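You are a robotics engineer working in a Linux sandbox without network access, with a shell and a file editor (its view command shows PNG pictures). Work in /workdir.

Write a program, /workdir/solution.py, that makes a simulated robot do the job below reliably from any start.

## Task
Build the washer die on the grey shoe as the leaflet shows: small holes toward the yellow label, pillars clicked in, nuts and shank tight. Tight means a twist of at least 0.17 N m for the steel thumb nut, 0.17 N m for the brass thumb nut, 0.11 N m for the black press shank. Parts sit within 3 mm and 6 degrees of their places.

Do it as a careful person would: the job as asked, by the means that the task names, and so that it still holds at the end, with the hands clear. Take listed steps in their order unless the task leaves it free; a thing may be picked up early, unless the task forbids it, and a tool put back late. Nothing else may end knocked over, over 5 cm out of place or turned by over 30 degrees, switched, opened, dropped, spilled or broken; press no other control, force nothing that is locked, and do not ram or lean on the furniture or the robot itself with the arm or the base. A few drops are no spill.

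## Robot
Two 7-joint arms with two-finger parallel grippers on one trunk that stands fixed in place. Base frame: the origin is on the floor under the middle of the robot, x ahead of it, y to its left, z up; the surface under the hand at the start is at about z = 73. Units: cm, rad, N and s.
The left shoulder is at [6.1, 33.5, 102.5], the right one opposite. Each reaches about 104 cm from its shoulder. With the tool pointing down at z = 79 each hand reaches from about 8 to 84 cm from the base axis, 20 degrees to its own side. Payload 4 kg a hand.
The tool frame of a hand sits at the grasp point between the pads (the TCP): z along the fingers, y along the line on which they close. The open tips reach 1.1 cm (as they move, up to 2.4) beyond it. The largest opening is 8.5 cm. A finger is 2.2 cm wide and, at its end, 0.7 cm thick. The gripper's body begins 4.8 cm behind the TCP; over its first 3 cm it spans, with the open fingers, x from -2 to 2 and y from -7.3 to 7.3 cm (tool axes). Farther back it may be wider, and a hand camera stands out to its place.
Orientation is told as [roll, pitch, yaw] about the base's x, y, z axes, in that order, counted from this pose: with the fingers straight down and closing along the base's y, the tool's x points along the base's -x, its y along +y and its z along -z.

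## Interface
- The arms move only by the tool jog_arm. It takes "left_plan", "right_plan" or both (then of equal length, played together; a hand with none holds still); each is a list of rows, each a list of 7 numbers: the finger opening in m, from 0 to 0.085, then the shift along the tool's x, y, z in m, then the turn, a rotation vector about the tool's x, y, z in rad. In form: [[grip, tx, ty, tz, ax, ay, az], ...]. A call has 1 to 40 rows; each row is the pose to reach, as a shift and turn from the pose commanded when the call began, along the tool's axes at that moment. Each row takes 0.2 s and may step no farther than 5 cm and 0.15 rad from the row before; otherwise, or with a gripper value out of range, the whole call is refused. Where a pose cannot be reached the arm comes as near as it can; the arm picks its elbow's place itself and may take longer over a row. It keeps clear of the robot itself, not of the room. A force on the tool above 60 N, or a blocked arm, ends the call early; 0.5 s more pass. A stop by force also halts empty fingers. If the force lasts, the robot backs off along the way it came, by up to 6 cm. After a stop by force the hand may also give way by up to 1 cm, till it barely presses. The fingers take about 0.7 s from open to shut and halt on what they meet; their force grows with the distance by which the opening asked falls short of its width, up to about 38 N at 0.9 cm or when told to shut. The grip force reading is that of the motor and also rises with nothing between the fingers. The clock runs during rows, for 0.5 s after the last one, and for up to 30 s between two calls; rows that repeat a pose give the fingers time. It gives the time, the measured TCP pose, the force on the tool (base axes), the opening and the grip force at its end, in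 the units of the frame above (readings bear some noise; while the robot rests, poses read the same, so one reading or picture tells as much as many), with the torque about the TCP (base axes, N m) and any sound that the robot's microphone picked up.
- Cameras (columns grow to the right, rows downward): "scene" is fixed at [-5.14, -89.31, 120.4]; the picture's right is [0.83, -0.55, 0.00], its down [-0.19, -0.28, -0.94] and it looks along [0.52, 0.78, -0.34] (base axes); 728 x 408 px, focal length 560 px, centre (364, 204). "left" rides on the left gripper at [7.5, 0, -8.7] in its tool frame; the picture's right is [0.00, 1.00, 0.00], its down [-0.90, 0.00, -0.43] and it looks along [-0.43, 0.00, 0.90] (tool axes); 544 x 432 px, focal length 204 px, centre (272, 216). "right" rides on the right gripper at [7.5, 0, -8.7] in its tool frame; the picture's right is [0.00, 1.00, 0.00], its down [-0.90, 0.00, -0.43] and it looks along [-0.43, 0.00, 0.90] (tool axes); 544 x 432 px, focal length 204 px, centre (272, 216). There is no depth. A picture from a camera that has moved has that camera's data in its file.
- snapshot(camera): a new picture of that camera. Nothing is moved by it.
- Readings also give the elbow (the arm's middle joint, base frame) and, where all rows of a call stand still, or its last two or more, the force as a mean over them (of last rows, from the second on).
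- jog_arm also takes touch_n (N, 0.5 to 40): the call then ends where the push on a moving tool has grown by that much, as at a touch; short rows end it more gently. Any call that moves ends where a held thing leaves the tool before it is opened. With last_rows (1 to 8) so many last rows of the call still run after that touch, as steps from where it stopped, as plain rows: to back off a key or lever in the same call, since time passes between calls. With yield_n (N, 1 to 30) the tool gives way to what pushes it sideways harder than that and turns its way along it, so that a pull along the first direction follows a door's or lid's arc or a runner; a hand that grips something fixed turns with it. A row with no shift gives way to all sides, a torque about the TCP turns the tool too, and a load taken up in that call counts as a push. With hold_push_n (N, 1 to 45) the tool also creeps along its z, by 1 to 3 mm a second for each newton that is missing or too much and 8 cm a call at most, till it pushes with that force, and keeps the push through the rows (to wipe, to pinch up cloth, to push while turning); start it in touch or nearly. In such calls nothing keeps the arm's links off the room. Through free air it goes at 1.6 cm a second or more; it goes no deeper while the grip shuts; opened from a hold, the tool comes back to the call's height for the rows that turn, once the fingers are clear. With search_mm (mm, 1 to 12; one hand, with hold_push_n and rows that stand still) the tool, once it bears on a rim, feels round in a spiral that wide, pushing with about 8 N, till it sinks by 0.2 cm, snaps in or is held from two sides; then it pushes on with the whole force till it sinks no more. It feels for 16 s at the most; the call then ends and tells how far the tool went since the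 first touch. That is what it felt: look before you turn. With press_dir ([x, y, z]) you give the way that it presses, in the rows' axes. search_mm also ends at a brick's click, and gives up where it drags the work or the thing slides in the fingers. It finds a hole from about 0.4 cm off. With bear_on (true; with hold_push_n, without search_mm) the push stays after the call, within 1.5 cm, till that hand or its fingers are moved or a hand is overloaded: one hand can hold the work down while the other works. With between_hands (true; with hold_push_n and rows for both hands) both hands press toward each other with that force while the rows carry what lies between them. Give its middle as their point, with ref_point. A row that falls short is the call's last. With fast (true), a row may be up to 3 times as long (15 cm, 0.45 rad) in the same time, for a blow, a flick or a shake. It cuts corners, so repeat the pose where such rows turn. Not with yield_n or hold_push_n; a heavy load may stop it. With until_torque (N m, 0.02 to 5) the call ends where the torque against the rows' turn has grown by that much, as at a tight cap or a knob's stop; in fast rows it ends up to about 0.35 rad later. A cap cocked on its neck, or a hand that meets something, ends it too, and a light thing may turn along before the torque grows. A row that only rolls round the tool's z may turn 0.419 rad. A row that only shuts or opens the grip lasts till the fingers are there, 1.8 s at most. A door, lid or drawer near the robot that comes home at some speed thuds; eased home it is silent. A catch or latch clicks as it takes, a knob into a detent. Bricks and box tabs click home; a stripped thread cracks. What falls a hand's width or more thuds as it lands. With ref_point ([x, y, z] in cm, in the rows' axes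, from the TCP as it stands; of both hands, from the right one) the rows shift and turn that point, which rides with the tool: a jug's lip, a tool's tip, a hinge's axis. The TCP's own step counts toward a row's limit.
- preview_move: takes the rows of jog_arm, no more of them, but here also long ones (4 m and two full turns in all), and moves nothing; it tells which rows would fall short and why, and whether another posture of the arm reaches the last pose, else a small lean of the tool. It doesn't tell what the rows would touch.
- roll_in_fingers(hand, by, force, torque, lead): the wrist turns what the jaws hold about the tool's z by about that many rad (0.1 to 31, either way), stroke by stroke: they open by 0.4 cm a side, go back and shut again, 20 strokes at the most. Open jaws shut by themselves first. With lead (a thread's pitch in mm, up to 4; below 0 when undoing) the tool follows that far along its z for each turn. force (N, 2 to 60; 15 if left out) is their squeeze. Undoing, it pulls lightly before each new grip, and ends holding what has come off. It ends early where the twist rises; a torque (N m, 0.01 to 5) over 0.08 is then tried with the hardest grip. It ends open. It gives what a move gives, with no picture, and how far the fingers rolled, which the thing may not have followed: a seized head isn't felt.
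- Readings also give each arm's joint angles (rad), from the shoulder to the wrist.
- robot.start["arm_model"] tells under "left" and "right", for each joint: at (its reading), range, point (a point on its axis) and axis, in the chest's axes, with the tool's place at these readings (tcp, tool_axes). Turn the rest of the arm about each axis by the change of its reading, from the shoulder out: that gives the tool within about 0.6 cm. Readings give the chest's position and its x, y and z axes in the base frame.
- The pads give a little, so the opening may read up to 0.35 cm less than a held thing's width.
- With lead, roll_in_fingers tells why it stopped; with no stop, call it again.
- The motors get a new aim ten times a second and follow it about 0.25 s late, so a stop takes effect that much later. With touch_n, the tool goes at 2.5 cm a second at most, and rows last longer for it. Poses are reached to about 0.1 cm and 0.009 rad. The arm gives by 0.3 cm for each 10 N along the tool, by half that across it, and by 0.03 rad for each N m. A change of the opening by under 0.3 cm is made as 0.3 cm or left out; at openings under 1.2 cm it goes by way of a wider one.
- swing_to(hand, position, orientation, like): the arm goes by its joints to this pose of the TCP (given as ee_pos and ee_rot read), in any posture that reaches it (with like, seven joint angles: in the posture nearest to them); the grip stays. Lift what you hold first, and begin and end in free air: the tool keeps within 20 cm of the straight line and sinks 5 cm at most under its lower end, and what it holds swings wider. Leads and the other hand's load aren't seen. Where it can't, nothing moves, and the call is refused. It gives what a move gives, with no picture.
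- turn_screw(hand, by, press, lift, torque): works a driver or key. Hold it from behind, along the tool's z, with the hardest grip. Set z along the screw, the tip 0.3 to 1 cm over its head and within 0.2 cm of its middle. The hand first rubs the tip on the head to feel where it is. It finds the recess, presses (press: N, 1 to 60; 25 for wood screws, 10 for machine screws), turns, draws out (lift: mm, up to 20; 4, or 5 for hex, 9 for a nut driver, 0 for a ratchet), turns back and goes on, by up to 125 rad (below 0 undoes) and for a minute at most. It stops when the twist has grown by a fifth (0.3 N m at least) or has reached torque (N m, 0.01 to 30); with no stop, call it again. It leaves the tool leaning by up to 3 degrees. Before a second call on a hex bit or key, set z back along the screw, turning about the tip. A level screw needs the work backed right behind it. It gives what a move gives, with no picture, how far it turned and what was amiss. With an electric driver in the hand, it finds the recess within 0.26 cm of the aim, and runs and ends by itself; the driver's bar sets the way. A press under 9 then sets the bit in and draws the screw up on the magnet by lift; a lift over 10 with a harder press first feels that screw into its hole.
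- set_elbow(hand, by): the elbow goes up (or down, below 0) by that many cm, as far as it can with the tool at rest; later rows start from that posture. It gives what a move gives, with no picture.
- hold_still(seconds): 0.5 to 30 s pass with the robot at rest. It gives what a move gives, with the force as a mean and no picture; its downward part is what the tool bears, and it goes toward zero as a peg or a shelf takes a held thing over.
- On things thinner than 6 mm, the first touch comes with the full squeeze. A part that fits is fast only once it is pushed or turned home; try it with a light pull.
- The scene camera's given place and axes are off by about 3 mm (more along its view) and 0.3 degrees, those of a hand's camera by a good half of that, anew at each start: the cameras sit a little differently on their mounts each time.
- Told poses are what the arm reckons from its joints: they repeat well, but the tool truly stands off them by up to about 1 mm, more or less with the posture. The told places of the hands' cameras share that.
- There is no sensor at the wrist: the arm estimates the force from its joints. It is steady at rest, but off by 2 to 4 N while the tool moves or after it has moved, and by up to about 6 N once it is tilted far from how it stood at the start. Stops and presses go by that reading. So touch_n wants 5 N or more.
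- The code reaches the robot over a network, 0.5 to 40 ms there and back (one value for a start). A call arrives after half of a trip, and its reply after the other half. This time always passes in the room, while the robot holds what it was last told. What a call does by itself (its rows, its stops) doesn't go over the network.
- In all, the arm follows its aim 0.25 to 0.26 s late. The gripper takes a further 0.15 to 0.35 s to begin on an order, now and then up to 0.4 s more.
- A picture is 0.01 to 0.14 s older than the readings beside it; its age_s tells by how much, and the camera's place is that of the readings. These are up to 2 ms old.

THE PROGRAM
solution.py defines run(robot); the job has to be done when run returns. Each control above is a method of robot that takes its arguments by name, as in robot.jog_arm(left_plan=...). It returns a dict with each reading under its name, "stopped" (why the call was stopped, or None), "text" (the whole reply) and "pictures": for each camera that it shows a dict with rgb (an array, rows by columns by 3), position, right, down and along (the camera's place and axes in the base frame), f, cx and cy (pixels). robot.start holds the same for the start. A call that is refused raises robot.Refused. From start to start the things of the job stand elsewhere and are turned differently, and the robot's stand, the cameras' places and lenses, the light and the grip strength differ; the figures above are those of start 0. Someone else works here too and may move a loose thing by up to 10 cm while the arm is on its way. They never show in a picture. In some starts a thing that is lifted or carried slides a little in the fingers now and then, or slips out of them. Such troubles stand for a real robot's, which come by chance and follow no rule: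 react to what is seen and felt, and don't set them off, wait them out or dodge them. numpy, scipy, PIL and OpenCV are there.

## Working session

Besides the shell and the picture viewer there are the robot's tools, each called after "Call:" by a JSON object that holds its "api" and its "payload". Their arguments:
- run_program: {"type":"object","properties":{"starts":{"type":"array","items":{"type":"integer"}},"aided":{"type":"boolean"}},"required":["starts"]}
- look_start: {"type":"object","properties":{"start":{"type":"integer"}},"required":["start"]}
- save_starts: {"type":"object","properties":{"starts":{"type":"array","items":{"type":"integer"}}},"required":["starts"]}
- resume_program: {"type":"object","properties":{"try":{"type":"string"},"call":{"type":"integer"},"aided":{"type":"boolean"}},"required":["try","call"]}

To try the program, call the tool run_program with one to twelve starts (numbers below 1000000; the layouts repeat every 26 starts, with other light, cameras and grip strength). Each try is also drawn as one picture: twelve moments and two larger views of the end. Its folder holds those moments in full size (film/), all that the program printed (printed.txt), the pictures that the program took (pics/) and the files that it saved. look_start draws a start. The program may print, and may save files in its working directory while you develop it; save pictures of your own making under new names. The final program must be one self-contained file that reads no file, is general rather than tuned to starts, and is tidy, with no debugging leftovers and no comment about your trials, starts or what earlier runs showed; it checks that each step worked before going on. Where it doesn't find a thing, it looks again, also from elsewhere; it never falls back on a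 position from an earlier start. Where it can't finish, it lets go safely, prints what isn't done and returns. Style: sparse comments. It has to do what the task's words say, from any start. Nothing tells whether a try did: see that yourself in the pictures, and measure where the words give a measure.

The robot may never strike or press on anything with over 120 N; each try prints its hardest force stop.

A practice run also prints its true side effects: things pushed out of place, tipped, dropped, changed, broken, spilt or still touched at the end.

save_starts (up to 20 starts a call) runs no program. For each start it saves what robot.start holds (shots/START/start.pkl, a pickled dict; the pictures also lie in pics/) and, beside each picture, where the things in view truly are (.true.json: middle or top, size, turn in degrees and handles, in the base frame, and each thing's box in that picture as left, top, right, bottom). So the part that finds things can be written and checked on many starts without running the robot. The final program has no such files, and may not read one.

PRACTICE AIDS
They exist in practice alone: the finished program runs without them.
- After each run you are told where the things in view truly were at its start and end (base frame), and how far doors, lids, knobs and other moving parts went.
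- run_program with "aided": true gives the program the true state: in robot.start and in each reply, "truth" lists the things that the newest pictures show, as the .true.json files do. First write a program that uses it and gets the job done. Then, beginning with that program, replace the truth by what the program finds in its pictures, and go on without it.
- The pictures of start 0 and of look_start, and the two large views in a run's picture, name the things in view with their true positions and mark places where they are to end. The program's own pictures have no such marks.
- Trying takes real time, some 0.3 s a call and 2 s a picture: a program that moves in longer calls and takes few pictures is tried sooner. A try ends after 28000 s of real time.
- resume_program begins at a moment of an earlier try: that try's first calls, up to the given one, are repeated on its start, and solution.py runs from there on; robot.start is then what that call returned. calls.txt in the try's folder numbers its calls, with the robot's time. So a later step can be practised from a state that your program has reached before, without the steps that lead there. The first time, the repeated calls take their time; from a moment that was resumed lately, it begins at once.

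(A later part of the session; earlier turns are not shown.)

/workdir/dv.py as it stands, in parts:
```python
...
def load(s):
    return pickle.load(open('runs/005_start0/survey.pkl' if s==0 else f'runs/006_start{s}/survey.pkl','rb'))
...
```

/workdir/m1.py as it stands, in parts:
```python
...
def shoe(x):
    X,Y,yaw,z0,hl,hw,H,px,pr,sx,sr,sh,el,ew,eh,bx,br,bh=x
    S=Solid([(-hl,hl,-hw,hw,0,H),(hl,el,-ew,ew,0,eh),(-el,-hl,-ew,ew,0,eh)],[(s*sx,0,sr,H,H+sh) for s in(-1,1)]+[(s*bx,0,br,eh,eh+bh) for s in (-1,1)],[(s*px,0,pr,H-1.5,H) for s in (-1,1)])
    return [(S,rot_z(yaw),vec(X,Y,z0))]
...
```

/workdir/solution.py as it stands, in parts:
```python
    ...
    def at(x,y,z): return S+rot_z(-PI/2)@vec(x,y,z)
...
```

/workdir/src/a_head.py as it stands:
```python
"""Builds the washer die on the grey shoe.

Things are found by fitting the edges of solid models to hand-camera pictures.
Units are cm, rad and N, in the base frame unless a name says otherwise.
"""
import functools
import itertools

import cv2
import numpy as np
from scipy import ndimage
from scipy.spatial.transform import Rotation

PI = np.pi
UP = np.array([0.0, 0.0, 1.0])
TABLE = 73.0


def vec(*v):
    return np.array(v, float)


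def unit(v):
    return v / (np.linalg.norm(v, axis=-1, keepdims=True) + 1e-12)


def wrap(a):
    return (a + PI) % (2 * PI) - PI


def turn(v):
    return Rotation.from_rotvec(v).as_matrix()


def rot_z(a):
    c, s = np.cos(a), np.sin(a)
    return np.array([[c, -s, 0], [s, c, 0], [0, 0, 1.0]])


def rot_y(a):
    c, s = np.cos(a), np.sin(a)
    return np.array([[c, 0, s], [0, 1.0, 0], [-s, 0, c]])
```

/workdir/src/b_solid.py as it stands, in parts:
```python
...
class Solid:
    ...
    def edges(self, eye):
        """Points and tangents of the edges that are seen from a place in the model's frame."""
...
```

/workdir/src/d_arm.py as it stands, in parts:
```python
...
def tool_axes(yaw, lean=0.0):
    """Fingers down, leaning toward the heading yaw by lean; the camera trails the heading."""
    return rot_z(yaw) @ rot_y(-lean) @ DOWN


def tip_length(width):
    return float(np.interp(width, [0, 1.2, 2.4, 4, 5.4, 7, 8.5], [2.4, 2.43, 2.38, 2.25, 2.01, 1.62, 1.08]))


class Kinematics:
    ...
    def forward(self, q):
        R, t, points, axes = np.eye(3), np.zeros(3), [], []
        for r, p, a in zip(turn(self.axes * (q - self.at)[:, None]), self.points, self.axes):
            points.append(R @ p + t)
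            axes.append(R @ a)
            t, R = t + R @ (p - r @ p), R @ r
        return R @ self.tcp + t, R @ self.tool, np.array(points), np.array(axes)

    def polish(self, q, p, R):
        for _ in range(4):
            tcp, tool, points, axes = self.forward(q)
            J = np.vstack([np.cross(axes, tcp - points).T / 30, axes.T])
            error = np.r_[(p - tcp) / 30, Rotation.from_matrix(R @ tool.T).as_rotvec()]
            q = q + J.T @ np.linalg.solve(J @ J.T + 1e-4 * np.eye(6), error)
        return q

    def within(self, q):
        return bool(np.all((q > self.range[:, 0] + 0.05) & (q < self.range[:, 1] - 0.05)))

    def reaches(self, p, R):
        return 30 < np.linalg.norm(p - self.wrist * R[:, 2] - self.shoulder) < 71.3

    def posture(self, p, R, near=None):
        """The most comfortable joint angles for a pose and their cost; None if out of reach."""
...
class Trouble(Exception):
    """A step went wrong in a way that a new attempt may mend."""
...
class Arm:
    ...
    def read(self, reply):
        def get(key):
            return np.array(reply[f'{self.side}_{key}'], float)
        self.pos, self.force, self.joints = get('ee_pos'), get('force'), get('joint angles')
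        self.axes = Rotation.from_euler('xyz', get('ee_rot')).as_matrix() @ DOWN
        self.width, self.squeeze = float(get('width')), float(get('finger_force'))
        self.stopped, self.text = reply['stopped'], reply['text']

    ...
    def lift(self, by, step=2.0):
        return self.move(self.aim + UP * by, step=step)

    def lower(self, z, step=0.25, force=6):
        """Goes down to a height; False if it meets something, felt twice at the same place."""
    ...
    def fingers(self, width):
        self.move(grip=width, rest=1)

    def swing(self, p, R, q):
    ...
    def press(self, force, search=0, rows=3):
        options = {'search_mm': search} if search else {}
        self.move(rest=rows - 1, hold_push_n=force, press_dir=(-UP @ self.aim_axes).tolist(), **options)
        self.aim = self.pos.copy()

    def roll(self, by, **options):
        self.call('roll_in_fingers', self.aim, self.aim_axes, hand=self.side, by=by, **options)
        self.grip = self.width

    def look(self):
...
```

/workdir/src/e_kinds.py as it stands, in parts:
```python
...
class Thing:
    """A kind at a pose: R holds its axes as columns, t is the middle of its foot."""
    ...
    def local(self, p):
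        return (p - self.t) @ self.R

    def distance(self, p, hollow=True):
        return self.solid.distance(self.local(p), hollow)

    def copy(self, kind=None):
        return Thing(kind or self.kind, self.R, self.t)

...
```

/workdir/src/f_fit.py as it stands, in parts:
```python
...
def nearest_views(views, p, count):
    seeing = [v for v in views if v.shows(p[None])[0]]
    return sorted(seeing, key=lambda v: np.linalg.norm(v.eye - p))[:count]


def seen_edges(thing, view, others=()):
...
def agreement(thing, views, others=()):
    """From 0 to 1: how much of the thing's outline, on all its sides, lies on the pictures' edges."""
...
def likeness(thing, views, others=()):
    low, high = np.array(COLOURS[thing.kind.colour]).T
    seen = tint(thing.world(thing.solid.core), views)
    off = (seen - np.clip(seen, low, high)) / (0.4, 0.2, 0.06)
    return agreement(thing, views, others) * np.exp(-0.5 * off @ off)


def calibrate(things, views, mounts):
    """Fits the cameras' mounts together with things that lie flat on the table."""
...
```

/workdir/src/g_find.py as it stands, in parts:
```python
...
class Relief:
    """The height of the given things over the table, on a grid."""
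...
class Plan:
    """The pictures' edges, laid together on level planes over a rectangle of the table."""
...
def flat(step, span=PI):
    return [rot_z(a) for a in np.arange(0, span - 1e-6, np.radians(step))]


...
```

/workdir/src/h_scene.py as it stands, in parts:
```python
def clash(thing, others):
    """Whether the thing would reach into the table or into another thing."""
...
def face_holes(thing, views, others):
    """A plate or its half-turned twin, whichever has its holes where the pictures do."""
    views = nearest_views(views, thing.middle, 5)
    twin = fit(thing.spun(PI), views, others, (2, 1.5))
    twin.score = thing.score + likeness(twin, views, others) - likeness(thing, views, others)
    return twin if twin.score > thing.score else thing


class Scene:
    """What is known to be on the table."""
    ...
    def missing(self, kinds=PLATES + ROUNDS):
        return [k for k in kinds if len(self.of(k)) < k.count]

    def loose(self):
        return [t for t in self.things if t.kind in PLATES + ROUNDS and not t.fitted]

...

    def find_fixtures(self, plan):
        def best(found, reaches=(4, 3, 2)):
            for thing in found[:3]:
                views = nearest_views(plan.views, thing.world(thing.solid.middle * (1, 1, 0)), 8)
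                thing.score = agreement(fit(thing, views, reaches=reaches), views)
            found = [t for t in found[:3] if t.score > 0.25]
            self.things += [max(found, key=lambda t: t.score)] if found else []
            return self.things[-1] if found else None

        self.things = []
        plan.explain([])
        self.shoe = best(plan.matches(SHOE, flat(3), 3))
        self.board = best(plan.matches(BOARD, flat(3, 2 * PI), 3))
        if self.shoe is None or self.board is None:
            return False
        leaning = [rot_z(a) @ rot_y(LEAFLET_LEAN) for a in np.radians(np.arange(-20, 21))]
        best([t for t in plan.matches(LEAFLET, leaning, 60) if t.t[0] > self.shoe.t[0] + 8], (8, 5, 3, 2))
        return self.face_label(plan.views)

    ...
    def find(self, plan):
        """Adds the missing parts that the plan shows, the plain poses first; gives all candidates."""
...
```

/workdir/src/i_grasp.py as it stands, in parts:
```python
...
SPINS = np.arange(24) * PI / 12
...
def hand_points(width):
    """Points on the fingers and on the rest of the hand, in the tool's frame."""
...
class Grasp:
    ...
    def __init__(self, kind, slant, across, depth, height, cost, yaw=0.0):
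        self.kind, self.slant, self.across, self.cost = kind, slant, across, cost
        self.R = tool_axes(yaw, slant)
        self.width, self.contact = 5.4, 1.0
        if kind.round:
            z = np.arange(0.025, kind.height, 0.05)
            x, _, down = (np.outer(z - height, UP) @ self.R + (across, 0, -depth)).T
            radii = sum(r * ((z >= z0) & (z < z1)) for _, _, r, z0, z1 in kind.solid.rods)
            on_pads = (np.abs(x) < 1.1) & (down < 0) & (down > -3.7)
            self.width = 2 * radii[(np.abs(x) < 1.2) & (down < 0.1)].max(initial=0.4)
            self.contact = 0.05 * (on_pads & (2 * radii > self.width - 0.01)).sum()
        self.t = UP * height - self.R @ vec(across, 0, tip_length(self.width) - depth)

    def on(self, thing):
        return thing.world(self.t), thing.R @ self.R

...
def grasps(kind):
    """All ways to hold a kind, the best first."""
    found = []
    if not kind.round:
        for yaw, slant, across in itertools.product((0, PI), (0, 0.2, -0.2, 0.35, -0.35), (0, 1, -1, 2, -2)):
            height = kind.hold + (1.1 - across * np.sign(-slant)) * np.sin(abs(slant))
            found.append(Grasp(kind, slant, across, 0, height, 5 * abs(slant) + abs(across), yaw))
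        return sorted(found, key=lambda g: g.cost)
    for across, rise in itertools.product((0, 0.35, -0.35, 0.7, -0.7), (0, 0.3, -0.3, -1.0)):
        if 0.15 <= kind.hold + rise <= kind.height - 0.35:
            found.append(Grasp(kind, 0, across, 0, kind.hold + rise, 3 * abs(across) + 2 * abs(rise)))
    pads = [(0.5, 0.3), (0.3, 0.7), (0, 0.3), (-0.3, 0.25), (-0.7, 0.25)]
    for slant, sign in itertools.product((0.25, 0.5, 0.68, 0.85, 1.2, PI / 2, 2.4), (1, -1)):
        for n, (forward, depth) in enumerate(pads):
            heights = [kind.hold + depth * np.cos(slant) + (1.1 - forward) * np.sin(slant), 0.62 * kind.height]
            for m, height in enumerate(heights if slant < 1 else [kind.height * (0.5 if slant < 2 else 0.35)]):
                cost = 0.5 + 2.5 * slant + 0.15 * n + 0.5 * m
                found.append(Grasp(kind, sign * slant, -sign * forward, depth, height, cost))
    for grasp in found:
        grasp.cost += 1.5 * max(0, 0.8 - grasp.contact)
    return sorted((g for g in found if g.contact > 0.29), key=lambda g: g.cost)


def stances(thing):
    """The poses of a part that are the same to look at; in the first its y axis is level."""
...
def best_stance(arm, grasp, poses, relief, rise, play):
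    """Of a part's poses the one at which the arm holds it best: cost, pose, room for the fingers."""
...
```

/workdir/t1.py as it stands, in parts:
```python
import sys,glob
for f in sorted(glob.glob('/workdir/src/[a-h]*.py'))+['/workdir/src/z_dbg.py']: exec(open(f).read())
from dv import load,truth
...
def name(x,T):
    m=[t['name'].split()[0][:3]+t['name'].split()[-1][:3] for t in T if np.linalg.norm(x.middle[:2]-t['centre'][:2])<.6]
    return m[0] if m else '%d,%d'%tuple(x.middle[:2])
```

```bash
cd /workdir && python3 - <<'EOF'
p='src/i_grasp.py'; s=open(p).read()
s=s.replace("-sign * forward","sign * forward").replace("np.sign(-slant)","np.sign(slant)")
s=s.replace("""tip_length(self.width) - depth)
""","""tip_length(self.width) - depth)
        self.low = height - depth * np.cos(slant) - 1.1 * np.sin(abs(slant)) + across * np.sin(slant)
""")
open(p,'w').write(s)
EOF
cat > src/j_robot.py <<'EOF'
# ---------------------------------------------------------------- moving and looking

AREA = (22, -64), (101, 58)


class Worker:
    """Moves the arms clear of the known things and keeps the scene up to date."""

    def __init__(self, robot):
        self.arms = [Arm(robot, 'left'), Arm(robot, 'right')]
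        self.active = None
        self.scene = Scene()

    def use(self, arm):
        if self.active not in (None, arm):
            self.park(self.active)
        self.active = arm

    def park(self, arm):
        self.go(arm, vec(34, 46 * arm.kin.sign, 100), tool_axes(arm.kin.sign))

    def go(self, arm, p, R):
        """Rises, swings over and comes down, no higher than is needed to clear everything."""
        points = np.vstack(hand_points(round(max(arm.width, arm.grip), 1)))[::2]
        if arm.load:
            part = arm.load.part(np.zeros(3), np.eye(3))
            points = np.vstack([points, part.world(part.solid.points)])
        relief = Relief(self.scene.things)

        def raised(p, R, level):
            rise = max(0, level - p[2] - (points @ R[2]).min())
            return next((p + UP * r for r in np.linspace(rise, 0, 9) if arm.kin.reaches(p + UP * r, R)), p)

        def clearance(q0, legs):
            gap = np.inf
            for _, _, q1 in legs:
                for share in np.linspace(0, 1, 3 + int(np.abs(q1 - q0).max() / 0.06)):
                    tcp, tool = arm.kin.forward(q0 + share * (q1 - q0))[:2]
                    world = points @ tool.T + tcp
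                    gap = min(gap, (world[:, 2] - relief.at(world, 1.0)).min())
                q0 = q1
            return gap

        best = 0.3, None, None
        for level, via in itertools.product(TABLE + vec(3.5, 7.2, 12.7, 17, 24), (False, True)):
            start, end = raised(arm.aim, arm.aim_axes, level), raised(p, R, level)
            q0, q1 = arm.kin.polish(arm.joints, start, arm.aim_axes), arm.kin.posture(end, R, arm.joints)[0]
            if q1 is None:
                continue
            stops = [(start, arm.aim_axes, q0), (end, R, arm.kin.polish(q1, end, R))]
            if via:
                inward = unit((arm.kin.shoulder - (start + end) / 2) * (1, 1, 0))
                q = (q0 + q1) / 2
                tool = arm.kin.forward(q)[1]
                middle = raised((start + end) / 2 + 8 * inward, tool, level + 2)
                stops.insert(1, (middle, tool, arm.kin.polish(q, middle, tool)))
                if not arm.kin.reaches(middle, tool) or not arm.kin.within(stops[1][2]):
                    continue
            legs = [leg for a, b in zip(stops, stops[1:]) for leg in arm.legs(a[0], a[2], *b)]
            gap = clearance(q0, legs)
            if gap > best[0]:
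                best = gap, start, legs
            if gap > 1.3:
                break
        _, start, legs = best
        if legs is None:
            raise Trouble(f'no clear way for the {arm.side} arm')
        if start[2] > arm.aim[2] + 0.2:
            arm.move(start, step=3)
        for leg in legs:
            arm.swing(*leg)
        if arm.aim[2] > p[2] + 0.2:
            arm.move(p, step=3)

    def viewpoint(self, arm, point, distance, headings, relief):
        """The best clear pose from which the arm's camera looks down on a point: cost, place, axes."""
        options = []
        for heading, lean in itertools.product(headings, (0, -0.25, -0.5, -0.8, 0.25, 0.5)):
            R = tool_axes(heading, lean)
            ray = R @ vec(-0.34, 0, 0.94)
            p = point - distance * ray - R @ CAMERA
            if arm.kin.reaches(p + UP, R):
                options.append((abs(lean) + 3 * (1 + ray[2]), p, R))
        best = np.inf, None, None
        for cost, p, R in sorted(options, key=lambda o: o[0]):
            world = np.vstack(hand_points(OPEN)) @ R.T + p
            if cost < best[0] and (world[:, 2] - relief.at(world, 1.5)).min() > 1.8:
                cost += 0.2 * arm.kin.posture(p, R, arm.joints)[1]
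                best = min(best, (cost, p, R), key=lambda o: o[0])
        return best

    def look_at(self, point, distance=19, arms=None, heading=None):
        """A picture of a point, if possible from about this heading; None if no arm gets there."""
        relief = Relief(self.scene.things)
        headings = SPINS[::2] if heading is None else heading + vec(0, -0.5, 0.5)
        for reach in (distance, distance + 6, distance + 13):
            options = [(*self.viewpoint(arm, point, reach, headings, relief), arm)
                       for arm in arms or self.arms if not arm.load]
            cost, p, R, arm = min(options, key=lambda o: o[0] + 0.35 * (o[3] is not self.active))
            if p is not None:
                try:
                    self.use(arm)
                    if arm.width < OPEN - 0.5:
                        arm.fingers(OPEN)
                    self.go(arm, p, R)
                    return arm.look()
                except Trouble as trouble:
                    log('look failed', trouble)  #DBG
                    continue
        return None

    def look_round(self, point, count, distance=19):
        """Pictures of a point from several sides."""
        views = [self.look_at(point, distance)]
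        first = 0 if views[0] is None else np.arctan2(*(point - views[0].eye)[1::-1])
        for turn_by in (1.8, -1.8, PI):
            if sum(v is not None for v in views) < count:
                views.append(self.look_at(point, distance, heading=first + turn_by))
        return [v for v in views if v is not None]

    def overview(self, height):
        """Pictures of the near table, taken from higher than anything on it."""
        views = []
        for arm in self.arms:
            self.park(arm)
        for arm in self.arms:
            self.use(arm)
            sign = arm.kin.sign
            rows = [(35, 0, (46, 30, 14, -2)), (52, sign * PI / 2, (-14, 1, 16, 31, 46)), (61, 0, (46, 32, 18, 6))]
            for x, yaw, ys in rows:
                R = tool_axes(yaw)
                for y in ys:
                    p = vec(x, sign * y - 2, height) - R @ CAMERA
                    if arm.kin.posture(p, R)[0] is not None:
                        self.go(arm, p, R)
                        views.append(arm.look())
        return views

    def survey(self):
        scene, mounts = self.scene, [arm.mount for arm in self.arms]
        views = []
        for height in (102, 110):
            views += self.overview(height)
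            if scene.find_fixtures(Plan(views, *AREA)):
                break
        else:
            raise Trouble('the shoe with its label, or the board, was not found')
        log('fixtures', scene.things)  #DBG
        for arm in self.arms[::-1]:
            side = scene.shoe.middle + (0, -3 * arm.kin.sign, 0)
            views += [self.look_at(side, 27, [arm], a * arm.kin.sign) for a in (0, PI / 2, PI, -PI / 2)]
        views += self.far_side()
        views = [v for v in views if v is not None]
        calibrate([scene.shoe, scene.board], views, mounts)
        found = scene.find(Plan(views, *AREA))
        calibrate([t for t in scene.things if t.level and t.score > 0.55 or t is scene.shoe], views, mounts)
        log('mounts', np.round(mounts, 4).tolist(), scene.shoe)  #DBG
        self.make_sure(views, found)
        return views

    def far_side(self):
        relief, views = Relief(self.scene.things), []
        for x, ys in ((78, (48, 32, 16, 0, -16, -32, -48)), (91, (-48, -32, -16, 0, 16, 32, 48))):
            for y in ys:
                around = vec(x, y, 0) + np.array([(0, 0, 0), (-6, 0, 0), (0, 6, 0), (0, -6, 0)])
                clear = around[relief.at(around, 2.0) < TABLE + 3]
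                if len(clear):
                    views.append(self.look_at(clear[0] + UP * TABLE, 31))
        return views

    def make_sure(self, views, found, rounds=3):
        """Looks closely at faint finds and at the likeliest places of what is missing."""
        scene, seen = self.scene, []
        for _ in range(rounds):
            faint = [t for t in scene.loose() if t.score < 0.5 and t.kind is not PILLAR]
            for kind in scene.missing():
                likely = [t for t in found if t.kind is kind and t.score > 0.12 and not clash(t, scene.things)]
                faint += sorted(likely, key=lambda t: -t.score)[:2]
            log('faint', faint, 'missing', [k.name for k in scene.missing()])  #DBG
            fresh = []
            for thing in faint:
                if all(np.linalg.norm(thing.middle - p) > 4 for p in seen):
                    seen.append(thing.middle)
                    fresh += self.look_round(thing.middle, 2, 21)
            if not fresh:
                return
            views += fresh
            scene.things = scene.others(*faint)
            found = scene.find(Plan(views, *AREA))

    def search(self, near, kind):
        """Looks for a part that is not where it was: first round that place, then everywhere."""
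        scene, views = self.scene, []
        near = vec(*near[:2], TABLE + 1)
        ring = [near + 11 * rot_z(a)[0] for a in np.arange(5) * 2 * PI / 5]
        for points, span in (([near], 15), (ring, 24), (None, 200)):
            if points is None:
                views += self.overview(102) + self.far_side()
            elif len(points) == 1:
                views += self.look_round(near, 3, 27)
            else:
                views += [self.look_at(np.clip(p, (28, -56, 0), (96, 54, 99)), 28) for p in points]
            views = [v for v in views if v is not None]
            low, high = np.maximum(near[:2] - span, AREA[0]), np.minimum(near[:2] + span, AREA[1])
            self.forget_moved(views)
            known = list(scene.things)
            found = scene.find(Plan(views, low, high))
            new = [t for t in scene.things if t not in known]
            log('search', span, new, 'missing', [k.name for k in scene.missing()])  #DBG
            if any(t.score < 0.5 for t in new) or (points is None and scene.missing()):
                self.make_sure(views, found, 2)
            if not scene.missing([kind]):
                return

    def forget_moved(self, views):
        """Drops the loose things that close pictures do not show any more, and gives them."""
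        gone = []
        for thing in self.scene.loose():
            close = [v for v in nearest_views(views, thing.middle, 3) if np.linalg.norm(v.eye - thing.middle) < 29
                     and len(seen_edges(thing, v, self.scene.things)[0]) > 0.8 * len(thing.solid.edges(thing.local(v.eye))[0])]
            if close:
                trial = fit(thing.copy(), close, self.scene.things, (3, 2), (0.3, 0.3, 0))
                if agreement(trial, close, self.scene.things) < 0.17:
                    gone.append(thing)
        self.scene.things = self.scene.others(*gone)
        if gone:  #DBG
            log('gone', gone)  #DBG
        return gone


EOF
cat > src/k_job.py <<'EOF'
# ---------------------------------------------------------------- the job

class Seat:
    """A part's place on the shoe. entry: how far over it the part first meets the work;
    rim: a surface that the fingers must stay above; torque: what to tighten it to."""

    def __init__(self, kind, x, y, z, entry, rim=0.0, torque=0.0):
        self.kind, self.place, self.entry, self.rim, self.torque = kind, vec(x, y, z), entry, rim, torque
        self.thing = None

    def pose(self, shoe):
        return Thing(self.kind, shoe.R, shoe.world(self.place))

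    def stop(self, grasp):
        """How far over its seat the part has to be let go."""
        return max(0.0, self.rim + 0.12 - self.place[2] - grasp.low)


def leaflet_steps():
    def both(kind, x, *args, **options):
        return [Seat(kind, side * x, 0, *args, **options) for side in (1, -1)]

    return [[Seat(DIE, 0, 0, 2.2, 3.0)],
            [Seat(LARGE_RING, 0, LARGE_Y, 2.2, 1.2, 3.4)],
            [Seat(SMALL_RING, 0, SMALL_Y, 2.2, 1.2, 3.4)],
            [Seat(STRIPPER, 0, 0, 3.4, 1.8)],
            both(STEEL_NUT, STUD_X, 4.4, 0.8, torque=0.24),
            both(PILLAR, PILLAR_X, 0.6, 1.6),
            both(SPRING, PILLAR_X, 2.2, 8.4),
            both(BUSH, PILLAR_X, 6.2, 4.4),
            [Seat(HOLDER, 0, 0, 6.6, 4.0)],
            [Seat(LARGE_PUNCH, 0, LARGE_Y, 3.35, 4.45, 7.8)],
            [Seat(SMALL_PUNCH, 0, SMALL_Y, 3.35, 4.45, 7.8)],
            [Seat(SPACER, 0, 0, 7.8, 3.0)],
            [Seat(TOP, 0, 0, 8.6, 2.2)],
            both(BRASS_NUT, STUD_X, 9.8, 1.0, torque=0.24),
            [Seat(SHANK, 0, 0, 8.88, 0.92, torque=0.16)]]


@dataclasses.dataclass
class Move:
    cost: float
    arm: Arm
    grasp: Grasp
    thing: Thing
    stance: Thing
    play: float
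    target: Thing
    release: float
    seat: Seat = None


LOOK_RISE = 6.5
PICK_PLAY = (1.8, 1.1, 0.6)
RELEASE_PLAY = (0.9, 0.5)


class Job(Worker):
    def plan_fitting(self, thing, seat):
        """The best way to take a part straight to its seat; None if there is none."""
        relief, best = Relief(self.scene.others(thing)), None
        sources, targets = stances(thing), stances(seat.pose(self.scene.shoe))
        for grasp in grasps(thing.kind):
            stop = seat.stop(grasp)
            if best and grasp.cost > best.cost - 0.3:
                break
            if abs(grasp.slant) > thing.kind.slant or (stop > 0 and seat.entry - stop < 0.35):
                continue
            if seat.torque and abs(grasp.across) > 0.01:
                continue
            above = [Thing(t.kind, t.R, t.t + UP * stop) for t in targets]
            for arm in self.arms:
                there, target, release = best_stance(arm, grasp, above, relief, seat.entry + 2.5 - stop, RELEASE_PLAY)
                if target is not None:
                    here, stance, play = best_stance(arm, grasp, sources, relief, LOOK_RISE, PICK_PLAY)
                    cost = grasp.cost + here + there + 0.2 * (arm is not self.active)
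                    if stance is not None and (best is None or cost < best.cost):
                        best = Move(cost, arm, grasp, thing, stance, play, target, release, seat)
        return best

    def free_spots(self, thing, takers):
        """Roomy places on the table that these arms reach from straight above, the handiest first."""
        grid = np.stack(np.meshgrid(np.arange(34, 64, 2.0), np.arange(-40, 41, 2.0), [TABLE]), -1).reshape(-1, 3)
        space = np.min([np.minimum.reduce([t.distance(grid + UP * h, False) for h in (0.5, 2.5)])
                        for t in self.scene.others(thing)], axis=0) - (0 if thing.kind.round else thing.solid.radius - 3)
        reach = np.min([np.linalg.norm((grid - arm.kin.shoulder)[:, :2], axis=1) for arm in takers], axis=0)
        cost = 3 * np.maximum(0, 9 - space) + 0.1 * np.linalg.norm(grid - thing.middle, axis=1)
        cost += 0.1 * np.linalg.norm(grid - self.scene.shoe.t, axis=1) + np.maximum(0, reach - 60)
        good = (space > 3.5) & (reach < 66)
        spots = []
        for spot in grid[good][np.argsort(cost[good])]:
            if all(np.linalg.norm(spot - s) > 7 for s in spots):
                spots.append(spot)
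        return spots[:5]

    def plan_setting(self, thing, takers):
        """The best way to stand a part on a free spot, or else to lay it there."""
        relief, sources, kind = Relief(self.scene.others(thing)), stances(thing), thing.kind
        spots = self.free_spots(thing, takers)
        attitudes = [flat(15, 2 * PI)]
        if kind.round and thing.tilt > 1:
            attitudes.append([R @ rot_y(side * PI / 2) @ rot_z(a) for R in flat(30, 2 * PI)
                              for side, a in ((1, 0), (1, PI)) if R[0, 0] < -0.4])
        for group in attitudes:
            best = None
            for grasp, arm in itertools.product(grasps(kind), self.arms):
                if best and grasp.cost > best.cost - 1.0:
                    break
                here, stance, play = best_stance(arm, grasp, sources, relief, LOOK_RISE, PICK_PLAY)
                for n, spot in enumerate(spots if stance is not None else ()):
                    poses = [Thing(kind, R, spot - UP * (kind.solid.points @ R[2]).min()) for R in group]
                    poses = poses if kind.round else [t for t in poses if not clash(t, self.scene.others(thing))]
                    there, target, release = best_stance(arm, grasp, poses, relief, 4, RELEASE_PLAY)
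                    cost = grasp.cost + here + there + 0.3 * n
                    if target is not None:
                        if best is None or cost < best.cost:
                            best = Move(cost, arm, grasp, thing, stance, play, target, release)
                        break
            if best:
                return best
        return None

    def in_the_way(self, thing, seat):
        """A loose part that lies on this one or on its seat."""
        seated = seat.pose(self.scene.shoe)
        for other in self.scene.loose():
            p = other.world(other.solid.points)
            for below in (thing, seated) if other is not thing else ():
                flat_p = np.c_[p[:, :2], np.full(len(p), below.middle[2])]
                over = below.distance(flat_p, False) < (0.3 if below is seated else -0.1)
                if over.any() and (p[over, 2].min() > below.middle[2] if below is thing else p[:, 2].max() > seated.t[2]):
                    return other
        return None

    def next_move(self, seats):
        """Fits a part if that can be done in one go, else moves it, or what hinders it, to a free spot."""
        things = [t for t in self.scene.loose() if t.kind is seats[0].kind]
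        blocker = self.in_the_way(things[0], seats[0])
        if blocker is None or len(things) > 1:
            direct = [self.plan_fitting(t, s) for t in things for s in seats if self.in_the_way(t, s) is None]
            if any(direct):
                return min(filter(None, direct), key=lambda m: m.cost)
        if blocker:
            return self.plan_setting(blocker, self.arms)
        over = seats[0].pose(self.scene.shoe).t + UP * (seats[0].entry + seats[0].kind.hold + 5)
        takers = [arm for arm in self.arms if arm.kin.reaches(over, DOWN)] or self.arms
        moves = [self.plan_setting(t, takers) for t in things]
        if any(moves):
            return min(filter(None, moves), key=lambda m: m.cost)
        near = sorted((t for t in self.scene.loose() if t not in things),
                      key=lambda t: np.linalg.norm(t.middle - things[0].middle))
        return next(filter(None, (self.plan_setting(t, self.arms) for t in near[:3]
                                  if np.linalg.norm(t.middle - things[0].middle) < 14)), None)

    def locate(self, move):
        """Measures the part from over it; False if it was not as planned for."""
        arm, thing, scene = move.arm, move.thing, self.scene
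        others = scene.others(thing)
        views = [arm.look()]
        plain = thing.level and abs(thing.t[2] - Relief(others).at(thing.t)) < 2
        seen = fit(move.stance.copy(), views, others, (8, 5, 3, 2, 1.5))
        seen.score = likeness(seen, views, others)
        log('  seen', seen, 'moved', seen.middle - thing.middle)  #DBG
        note('pick', arm, seen)  #DBG
        if seen.score < 0.25 or np.linalg.norm(seen.middle - thing.middle) > 0.7:
            scene.things.remove(thing)
            self.search(thing.middle, thing.kind)
            return False
        if not thing.kind.round and thing.kind is not TOP:
            twin = face_holes(seen, views, others)
            if twin is not seen:
                thing.R, thing.t = twin.R, twin.t
                return False
        move.stance = seen
        for gone in self.forget_moved(views):
            if gone is not thing and np.linalg.norm(gone.middle - thing.middle) < 18:
                self.search(gone.middle, gone.kind)
                return False
        return True

    def pick(self, move):
        arm, grasp, scene = move.arm, move.grasp, self.scene
        self.use(arm)
        p, R = grasp.on(move.stance)
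        arm.fingers(min(OPEN, grasp.width + 4))
        self.go(arm, p + UP * LOOK_RISE, R)
        if not self.locate(move):
            return False
        p, R = grasp.on(move.stance)
        clear = move.thing.world(move.thing.solid.points)[:, 2].max() + 0.7 - (p[2] + hand_low(R, grasp.width))
        arm.move(p + UP * min(LOOK_RISE, clear), R, grip=grasp.width + move.play, rest=2)
        if not arm.lower(p[2], 0.4):
            arm.lift(5)
            scene.things = scene.others(move.thing)
            raise Trouble(f'the fingers met something over the {grasp.kind.name}')
        arm.fingers(0)
        scene.things = scene.others(move.thing)
        if abs(arm.width - grasp.width) > 0.4:
            arm.fingers(grasp.width + move.play)
            arm.lift(5)
            raise Trouble(f'the fingers did not close on the {grasp.kind.name}')
        arm.load = copy.copy(grasp)
        off = (arm.pos - p) @ R * (1, 0, 1)
        arm.load.t = grasp.t + grasp.R @ off
        log('  gripped', arm.width, 'off', (arm.pos - p) @ R)  #DBG
        arm.lift(2.5, 0.7)
        return True

    def let_go(self, arm, play, rise=3):
        width, arm.load = arm.load.width, None
        arm.fingers(width + play)
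        arm.lift(rise, 1)

    def set_down(self, move):
        arm, target = move.arm, move.target
        p, R = arm.load.on(target)
        self.go(arm, p + UP * 3, R)
        note('hold', arm, arm.look())  #DBG
        arm.move(p + UP * 0.6, rest=1)
        arm.lower(p[2] - 0.12, 0.1, 5)
        thing = arm.load.part(arm.pos, arm.axes)
        log('  set', thing, arm.pos - p)  #DBG
        thing = Thing(thing.kind, target.R, vec(*thing.t[:2], target.t[2]))
        thing.score = 1
        self.let_go(arm, move.release, thing.kind.height - arm.load.low + 1)
        self.scene.things.append(thing)

    def insert(self, move):
        arm, seat = move.arm, move.seat
        stop = seat.stop(move.grasp)
        p, R = arm.load.on(move.target)
        bottom = p[2] - stop
        self.go(arm, vec(*p[:2], bottom + seat.entry + 2.5), R)
        note('hold', arm, arm.look())  #DBG
        arm.move(vec(*p[:2], bottom + seat.entry + 0.5), rest=2)
        clicks = arm.clicks
        for _ in range(4):
            arm.lower(bottom + stop - (0.3 if stop == 0 else 0))
            left = arm.pos[2] - bottom
            log('  lowered: left', left, 'xy', (arm.pos - p)[:2])  #DBG
            if left < stop + 0.3:
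                break
            arm.press(10, 4)
            left = arm.pos[2] - bottom
            log('  searched: left', left, 'xy', (arm.pos - p)[:2])  #DBG
            if left < stop + 0.3 or (seat.torque and left < seat.entry - 0.08):
                break
        else:
            raise Trouble(f'the {seat.kind.name} did not go in')
        thing = seat.pose(self.scene.shoe)
        thing.fitted, seat.thing = True, thing
        if seat.torque:
            self.tighten(arm, seat, bottom)
        self.let_go(arm, move.release, thing.kind.height - arm.load.low + 1)
        self.scene.things.append(thing)
        if seat.kind is PILLAR and arm.clicks == clicks:
            self.push(thing, 45)
        arm.move(arm.aim + UP * 2, grip=OPEN, rest=3)
        note('seated', arm, (arm.look(), thing))  #DBG

    def tighten(self, arm, seat, bottom):
        load, arm.load = arm.load, None
        for _ in range(8):
            arm.roll(30, lead=1.25, torque=seat.torque)
            log('  rolled: left', arm.pos[2] - bottom)  #DBG
            if arm.stopped or 'twist' in arm.text:
                break
        arm.load = load

    def push(self, thing, force):
        """Presses on a part's top with the shut finger tips."""
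        arm, top = self.active, thing.world(UP * thing.kind.height)
        arm.fingers(0)
        R = arm.aim_axes
        p = top - R[:, 2] * tip_length(0) + UP * 1.1 * abs(R[2, 0])
        arm.move(p + UP * 1.0)
        arm.lower(p[2] - 0.3)
        log('  push touch', arm.pos[2] - p[2])  #DBG
        arm.press(force, rows=8)
        log('  pushed', arm.pos[2] - p[2])  #DBG
        arm.lift(3)

    def build(self, seats):
        kind, last = seats[0].kind, self.scene.shoe.t
        for _ in range(7 * len(seats)):
            todo = [s for s in seats if s.thing is None]
            if not todo:
                return True
            try:
                if not any(t.kind is kind for t in self.scene.loose()):
                    self.search(last, kind)
                    continue
                move = self.next_move(todo)
                if move is None:
                    return False
                log('MOVE', move.thing, move.arm.side, 'seat' if move.seat else move.target, 'cost', move.cost, 'slant', move.grasp.slant, 'across', move.grasp.across, 'low', move.grasp.low, 'play', move.play)  #DBG
                last = move.thing.middle
                if self.pick(move):
                    (self.insert if move.seat else self.set_down)(move)
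                checkpoint(self)  #DBG
            except Trouble as trouble:
                log('TROUBLE', trouble)  #DBG
                arm = self.active
                if isinstance(trouble, Slipped):
                    arm.load, last = None, arm.pos
                elif arm.load:
                    return False
        return False


def hand_low(R, width):
    return (hand_points(round(width, 1))[0] @ R[2]).min()


def run(robot):
    job = Job(robot)
    job.steps = leaflet_steps()
    if not restore(job):  #DBG
        job.survey()
    log('SCENE', *job.scene.things, sep='\n  ')  #DBG
    checkpoint(job)  #DBG
    for seats in job.steps:
        if not job.build(seats):
            print('Not done:', seats[0].kind.name)
            break
    for arm in job.arms:
        job.park(arm)
EOF
cat > src/z_dbg.py <<'EOF'
import os, pickle, time
np.set_printoptions(precision=2, suppress=True, linewidth=170)
_RUN = os.path.basename(os.path.dirname(os.getcwd())) == 'runs'
_LOG = open('log.txt', 'w') if _RUN else None
_T0 = time.time()
def log(*a, **k):
    print(*[round(float(x), 2) if isinstance(x, (float, np.floating)) else x for x in a], file=_LOG, flush=True, **k)
_N = [0]
_NOTES = []
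def trace(arm, name, args):
    _N[0] += 1
    extra = [l for l in arm.text.split('\n') if not l.startswith(('left_', 'right_', 'chest', 'time', 'left j', 'right j'))]
    log(f'    #{_N[0]} {time.time()-_T0:.0f}s', arm.side[0], name[:5], {k: v for k, v in args.items() if k in ('touch_n', 'hold_push_n', 'search_mm', 'by', 'torque', 'lead')} or '', arm.pos, 'F', arm.force, 'w', arm.width, arm.squeeze, ' | '.join(extra).replace('the force on the tool changed by as much as was asked; the commanded pose now lies on the row\'s line, as far along as the tool got', 'touch'))
def note_view(arm, view, picture):
    _N[0] += 1
    view.n = _N[0]
    log(f'    #{_N[0]} look', arm.side, view.eye)
    _dump(('view', _N[0], arm.side, arm.width, {k: v for k, v in picture.items() if k != 'rgb'}))
def _dump(x):
    if _RUN:
        with open('notes.pkl', 'ab') as f: pickle.dump(x, f)
def _pack(t): return (t.kind.name, t.R, t.t, t.score, t.fitted)
def note(what, arm, x):
    held = _pack(arm.load.part(arm.pos, arm.axes)) if arm.load else None
    thing = x if isinstance(x, Thing) else x[1] if isinstance(x, tuple) else None
    _dump((what, _N[0], arm.side, arm.pos, arm.axes, arm.mount.copy(), held, thing and _pack(thing), [_pack(t) for t in _JOB[0].scene.things] if _JOB else []))
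_JOB = []
def checkpoint(job):
    _JOB[:] = [job]
    log('  checkpoint', _N[0])
    _dump(('state', _N[0], [_pack(t) for t in job.scene.things], [a.mount.copy() for a in job.arms], [[s.thing is not None for s in step] for step in job.steps], job.active and job.active.side))
def read_notes(folder):
    out = []
    with open(f'{folder}/notes.pkl', 'rb') as f:
        while True:
            try: out.append(pickle.load(f))
            except EOFError: return out
def unpack(x):
    t = Thing({k.name: k for k in PLATES + ROUNDS + (SHOE, BOARD, LEAFLET)}[x[0]], x[1], x[2]); t.score, t.fitted = x[3:5]
    return t
def restore(job):
    _JOB[:] = [job]
    if job.arms[0].robot.start['time'] < 1: return False
    folder, n = open('/workdir/resume.txt').read().split()
    _, _N[0], things, mounts, done, side = [x for x in read_notes(f'/workdir/runs/{folder}') if x[0] == 'state' and x[1] == int(n)][0]
    job.scene.things = [unpack(t) for t in things]; job.scene.shoe, job.scene.board = job.scene.things[:2]
    for a, m in zip(job.arms, mounts):
        a.mount += m; a.grip = a.width
        if a.side == side: job.active = a
    fitted = [t for t in job.scene.things if t.fitted]
    for step, d in zip(job.steps, done):
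        for s, x in zip(step, d):
            if x: s.thing = min((t for t in fitted if t.kind is s.kind), key=lambda t: np.linalg.norm(t.t - s.pose(job.scene.shoe).t))
    return True
EOF
sed -i 's/^import functools/import copy\nimport dataclasses\nimport functools/' src/a_head.py
cat > build.py <<'EOF'
import glob,sys,re
final='final' in sys.argv
out=''.join(open(f).read() for f in sorted(glob.glob('/workdir/src/[a-y]*.py')))
if final: out=''.join(l for l in out.splitlines(True) if not l.rstrip().endswith('#DBG')); out=re.sub(r'\n{4,}','\n\n\n',out).rstrip()+'\n'
else: out+='\n\n'+open('/workdir/src/z_dbg.py').read()
open('/workdir/solution.py','w').write(out); compile(out,'solution.py','exec'); print(len(out.splitlines()),'lines')
EOF
python3 build.py; python3 -c "
import pickle
S=pickle.load(open('/workdir/shots/0/start.pkl','rb')); print(S.keys()); print(S['arm_model']['left']['range']); print(S['time'])"; head -20 runs/008_start0/calls.txt
```

```text
1674 lines
dict_keys(['stopped', 'text', 'time', 'left_ee_pos', 'left_ee_rot', 'left_force', 'left_ft_torque', 'left_width', 'left_finger_force', 'left_joint angles', 'left_elbow', 'right_ee_pos', 'right_ee_rot', 'right_force', 'right_ft_torque', 'right_width', 'right_finger_force', 'right_joint angles', 'right_elbow', 'chest position', 'chest axes', 'pictures', 'arm_model'])
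[[-3.05433, 3.05433], [-2.19911, 2.19911], [-3.05433, 3.05433], [0.03491, 2.53073], [-3.05433, 3.05433], [-2.04204, 2.04204], [-3.05433, 3.05433]]
0.0
1 2.6 s swing_to
2 4.0 s jog_arm
3 6.3 s swing_to
4 8.2 s jog_arm
5 9.5 s jog_arm
6 11.5 s jog_arm
7 12.4 s jog_arm
8 14.2 s jog_arm
9 19.5 s swing_to
10 21.2 s jog_arm
11 25.2 s jog_arm
12 26.6 s jog_arm
13 27.5 s jog_arm
14 27.5 s snapshot
15 29.0 s jog_arm
16 31.9 s swing_to
17 35.0 s swing_to
18 36.7 s jog_arm
19 40.0 s swing_to
20 41.8 s jog_arm
```

```bash
cd /workdir && ls && wc -l src/*.py && cat build.py
```

```text
build.py
dv.py
exp1.py
exp2.py
geo.py
kin0.py
lib0.py
m1.py
m2.py
m3.py
m4.py
meas.py
mont.py
mount0.pkl
pics
runs
shots
solution.py
src
start0
t1.py
t2.py
t3.py
t4.py
t5.py
t6.py
t7.py
v
   46 src/a_head.py
   90 src/b_solid.py
   89 src/c_view.py
  194 src/d_arm.py
  118 src/e_kinds.py
  133 src/f_fit.py
  135 src/g_find.py
  135 src/h_scene.py
  121 src/i_grasp.py
  230 src/j_robot.py
  327 src/k_job.py
   54 src/z_dbg.py
 1672 total
import glob,sys,re
final='final' in sys.argv
out=''.join(open(f).read() for f in sorted(glob.glob('/workdir/src/[a-y]*.py')))
if final: out=''.join(l for l in out.splitlines(True) if not l.rstrip().endswith('#DBG')); out=re.sub(r'\n{4,}','\n\n\n',out).rstrip()+'\n'
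else: out+='\n\n'+open('/workdir/src/z_dbg.py').read()
open('/workdir/solution.py','w').write(out); compile(out,'solution.py','exec'); print(len(out.splitlines()),'lines')
```

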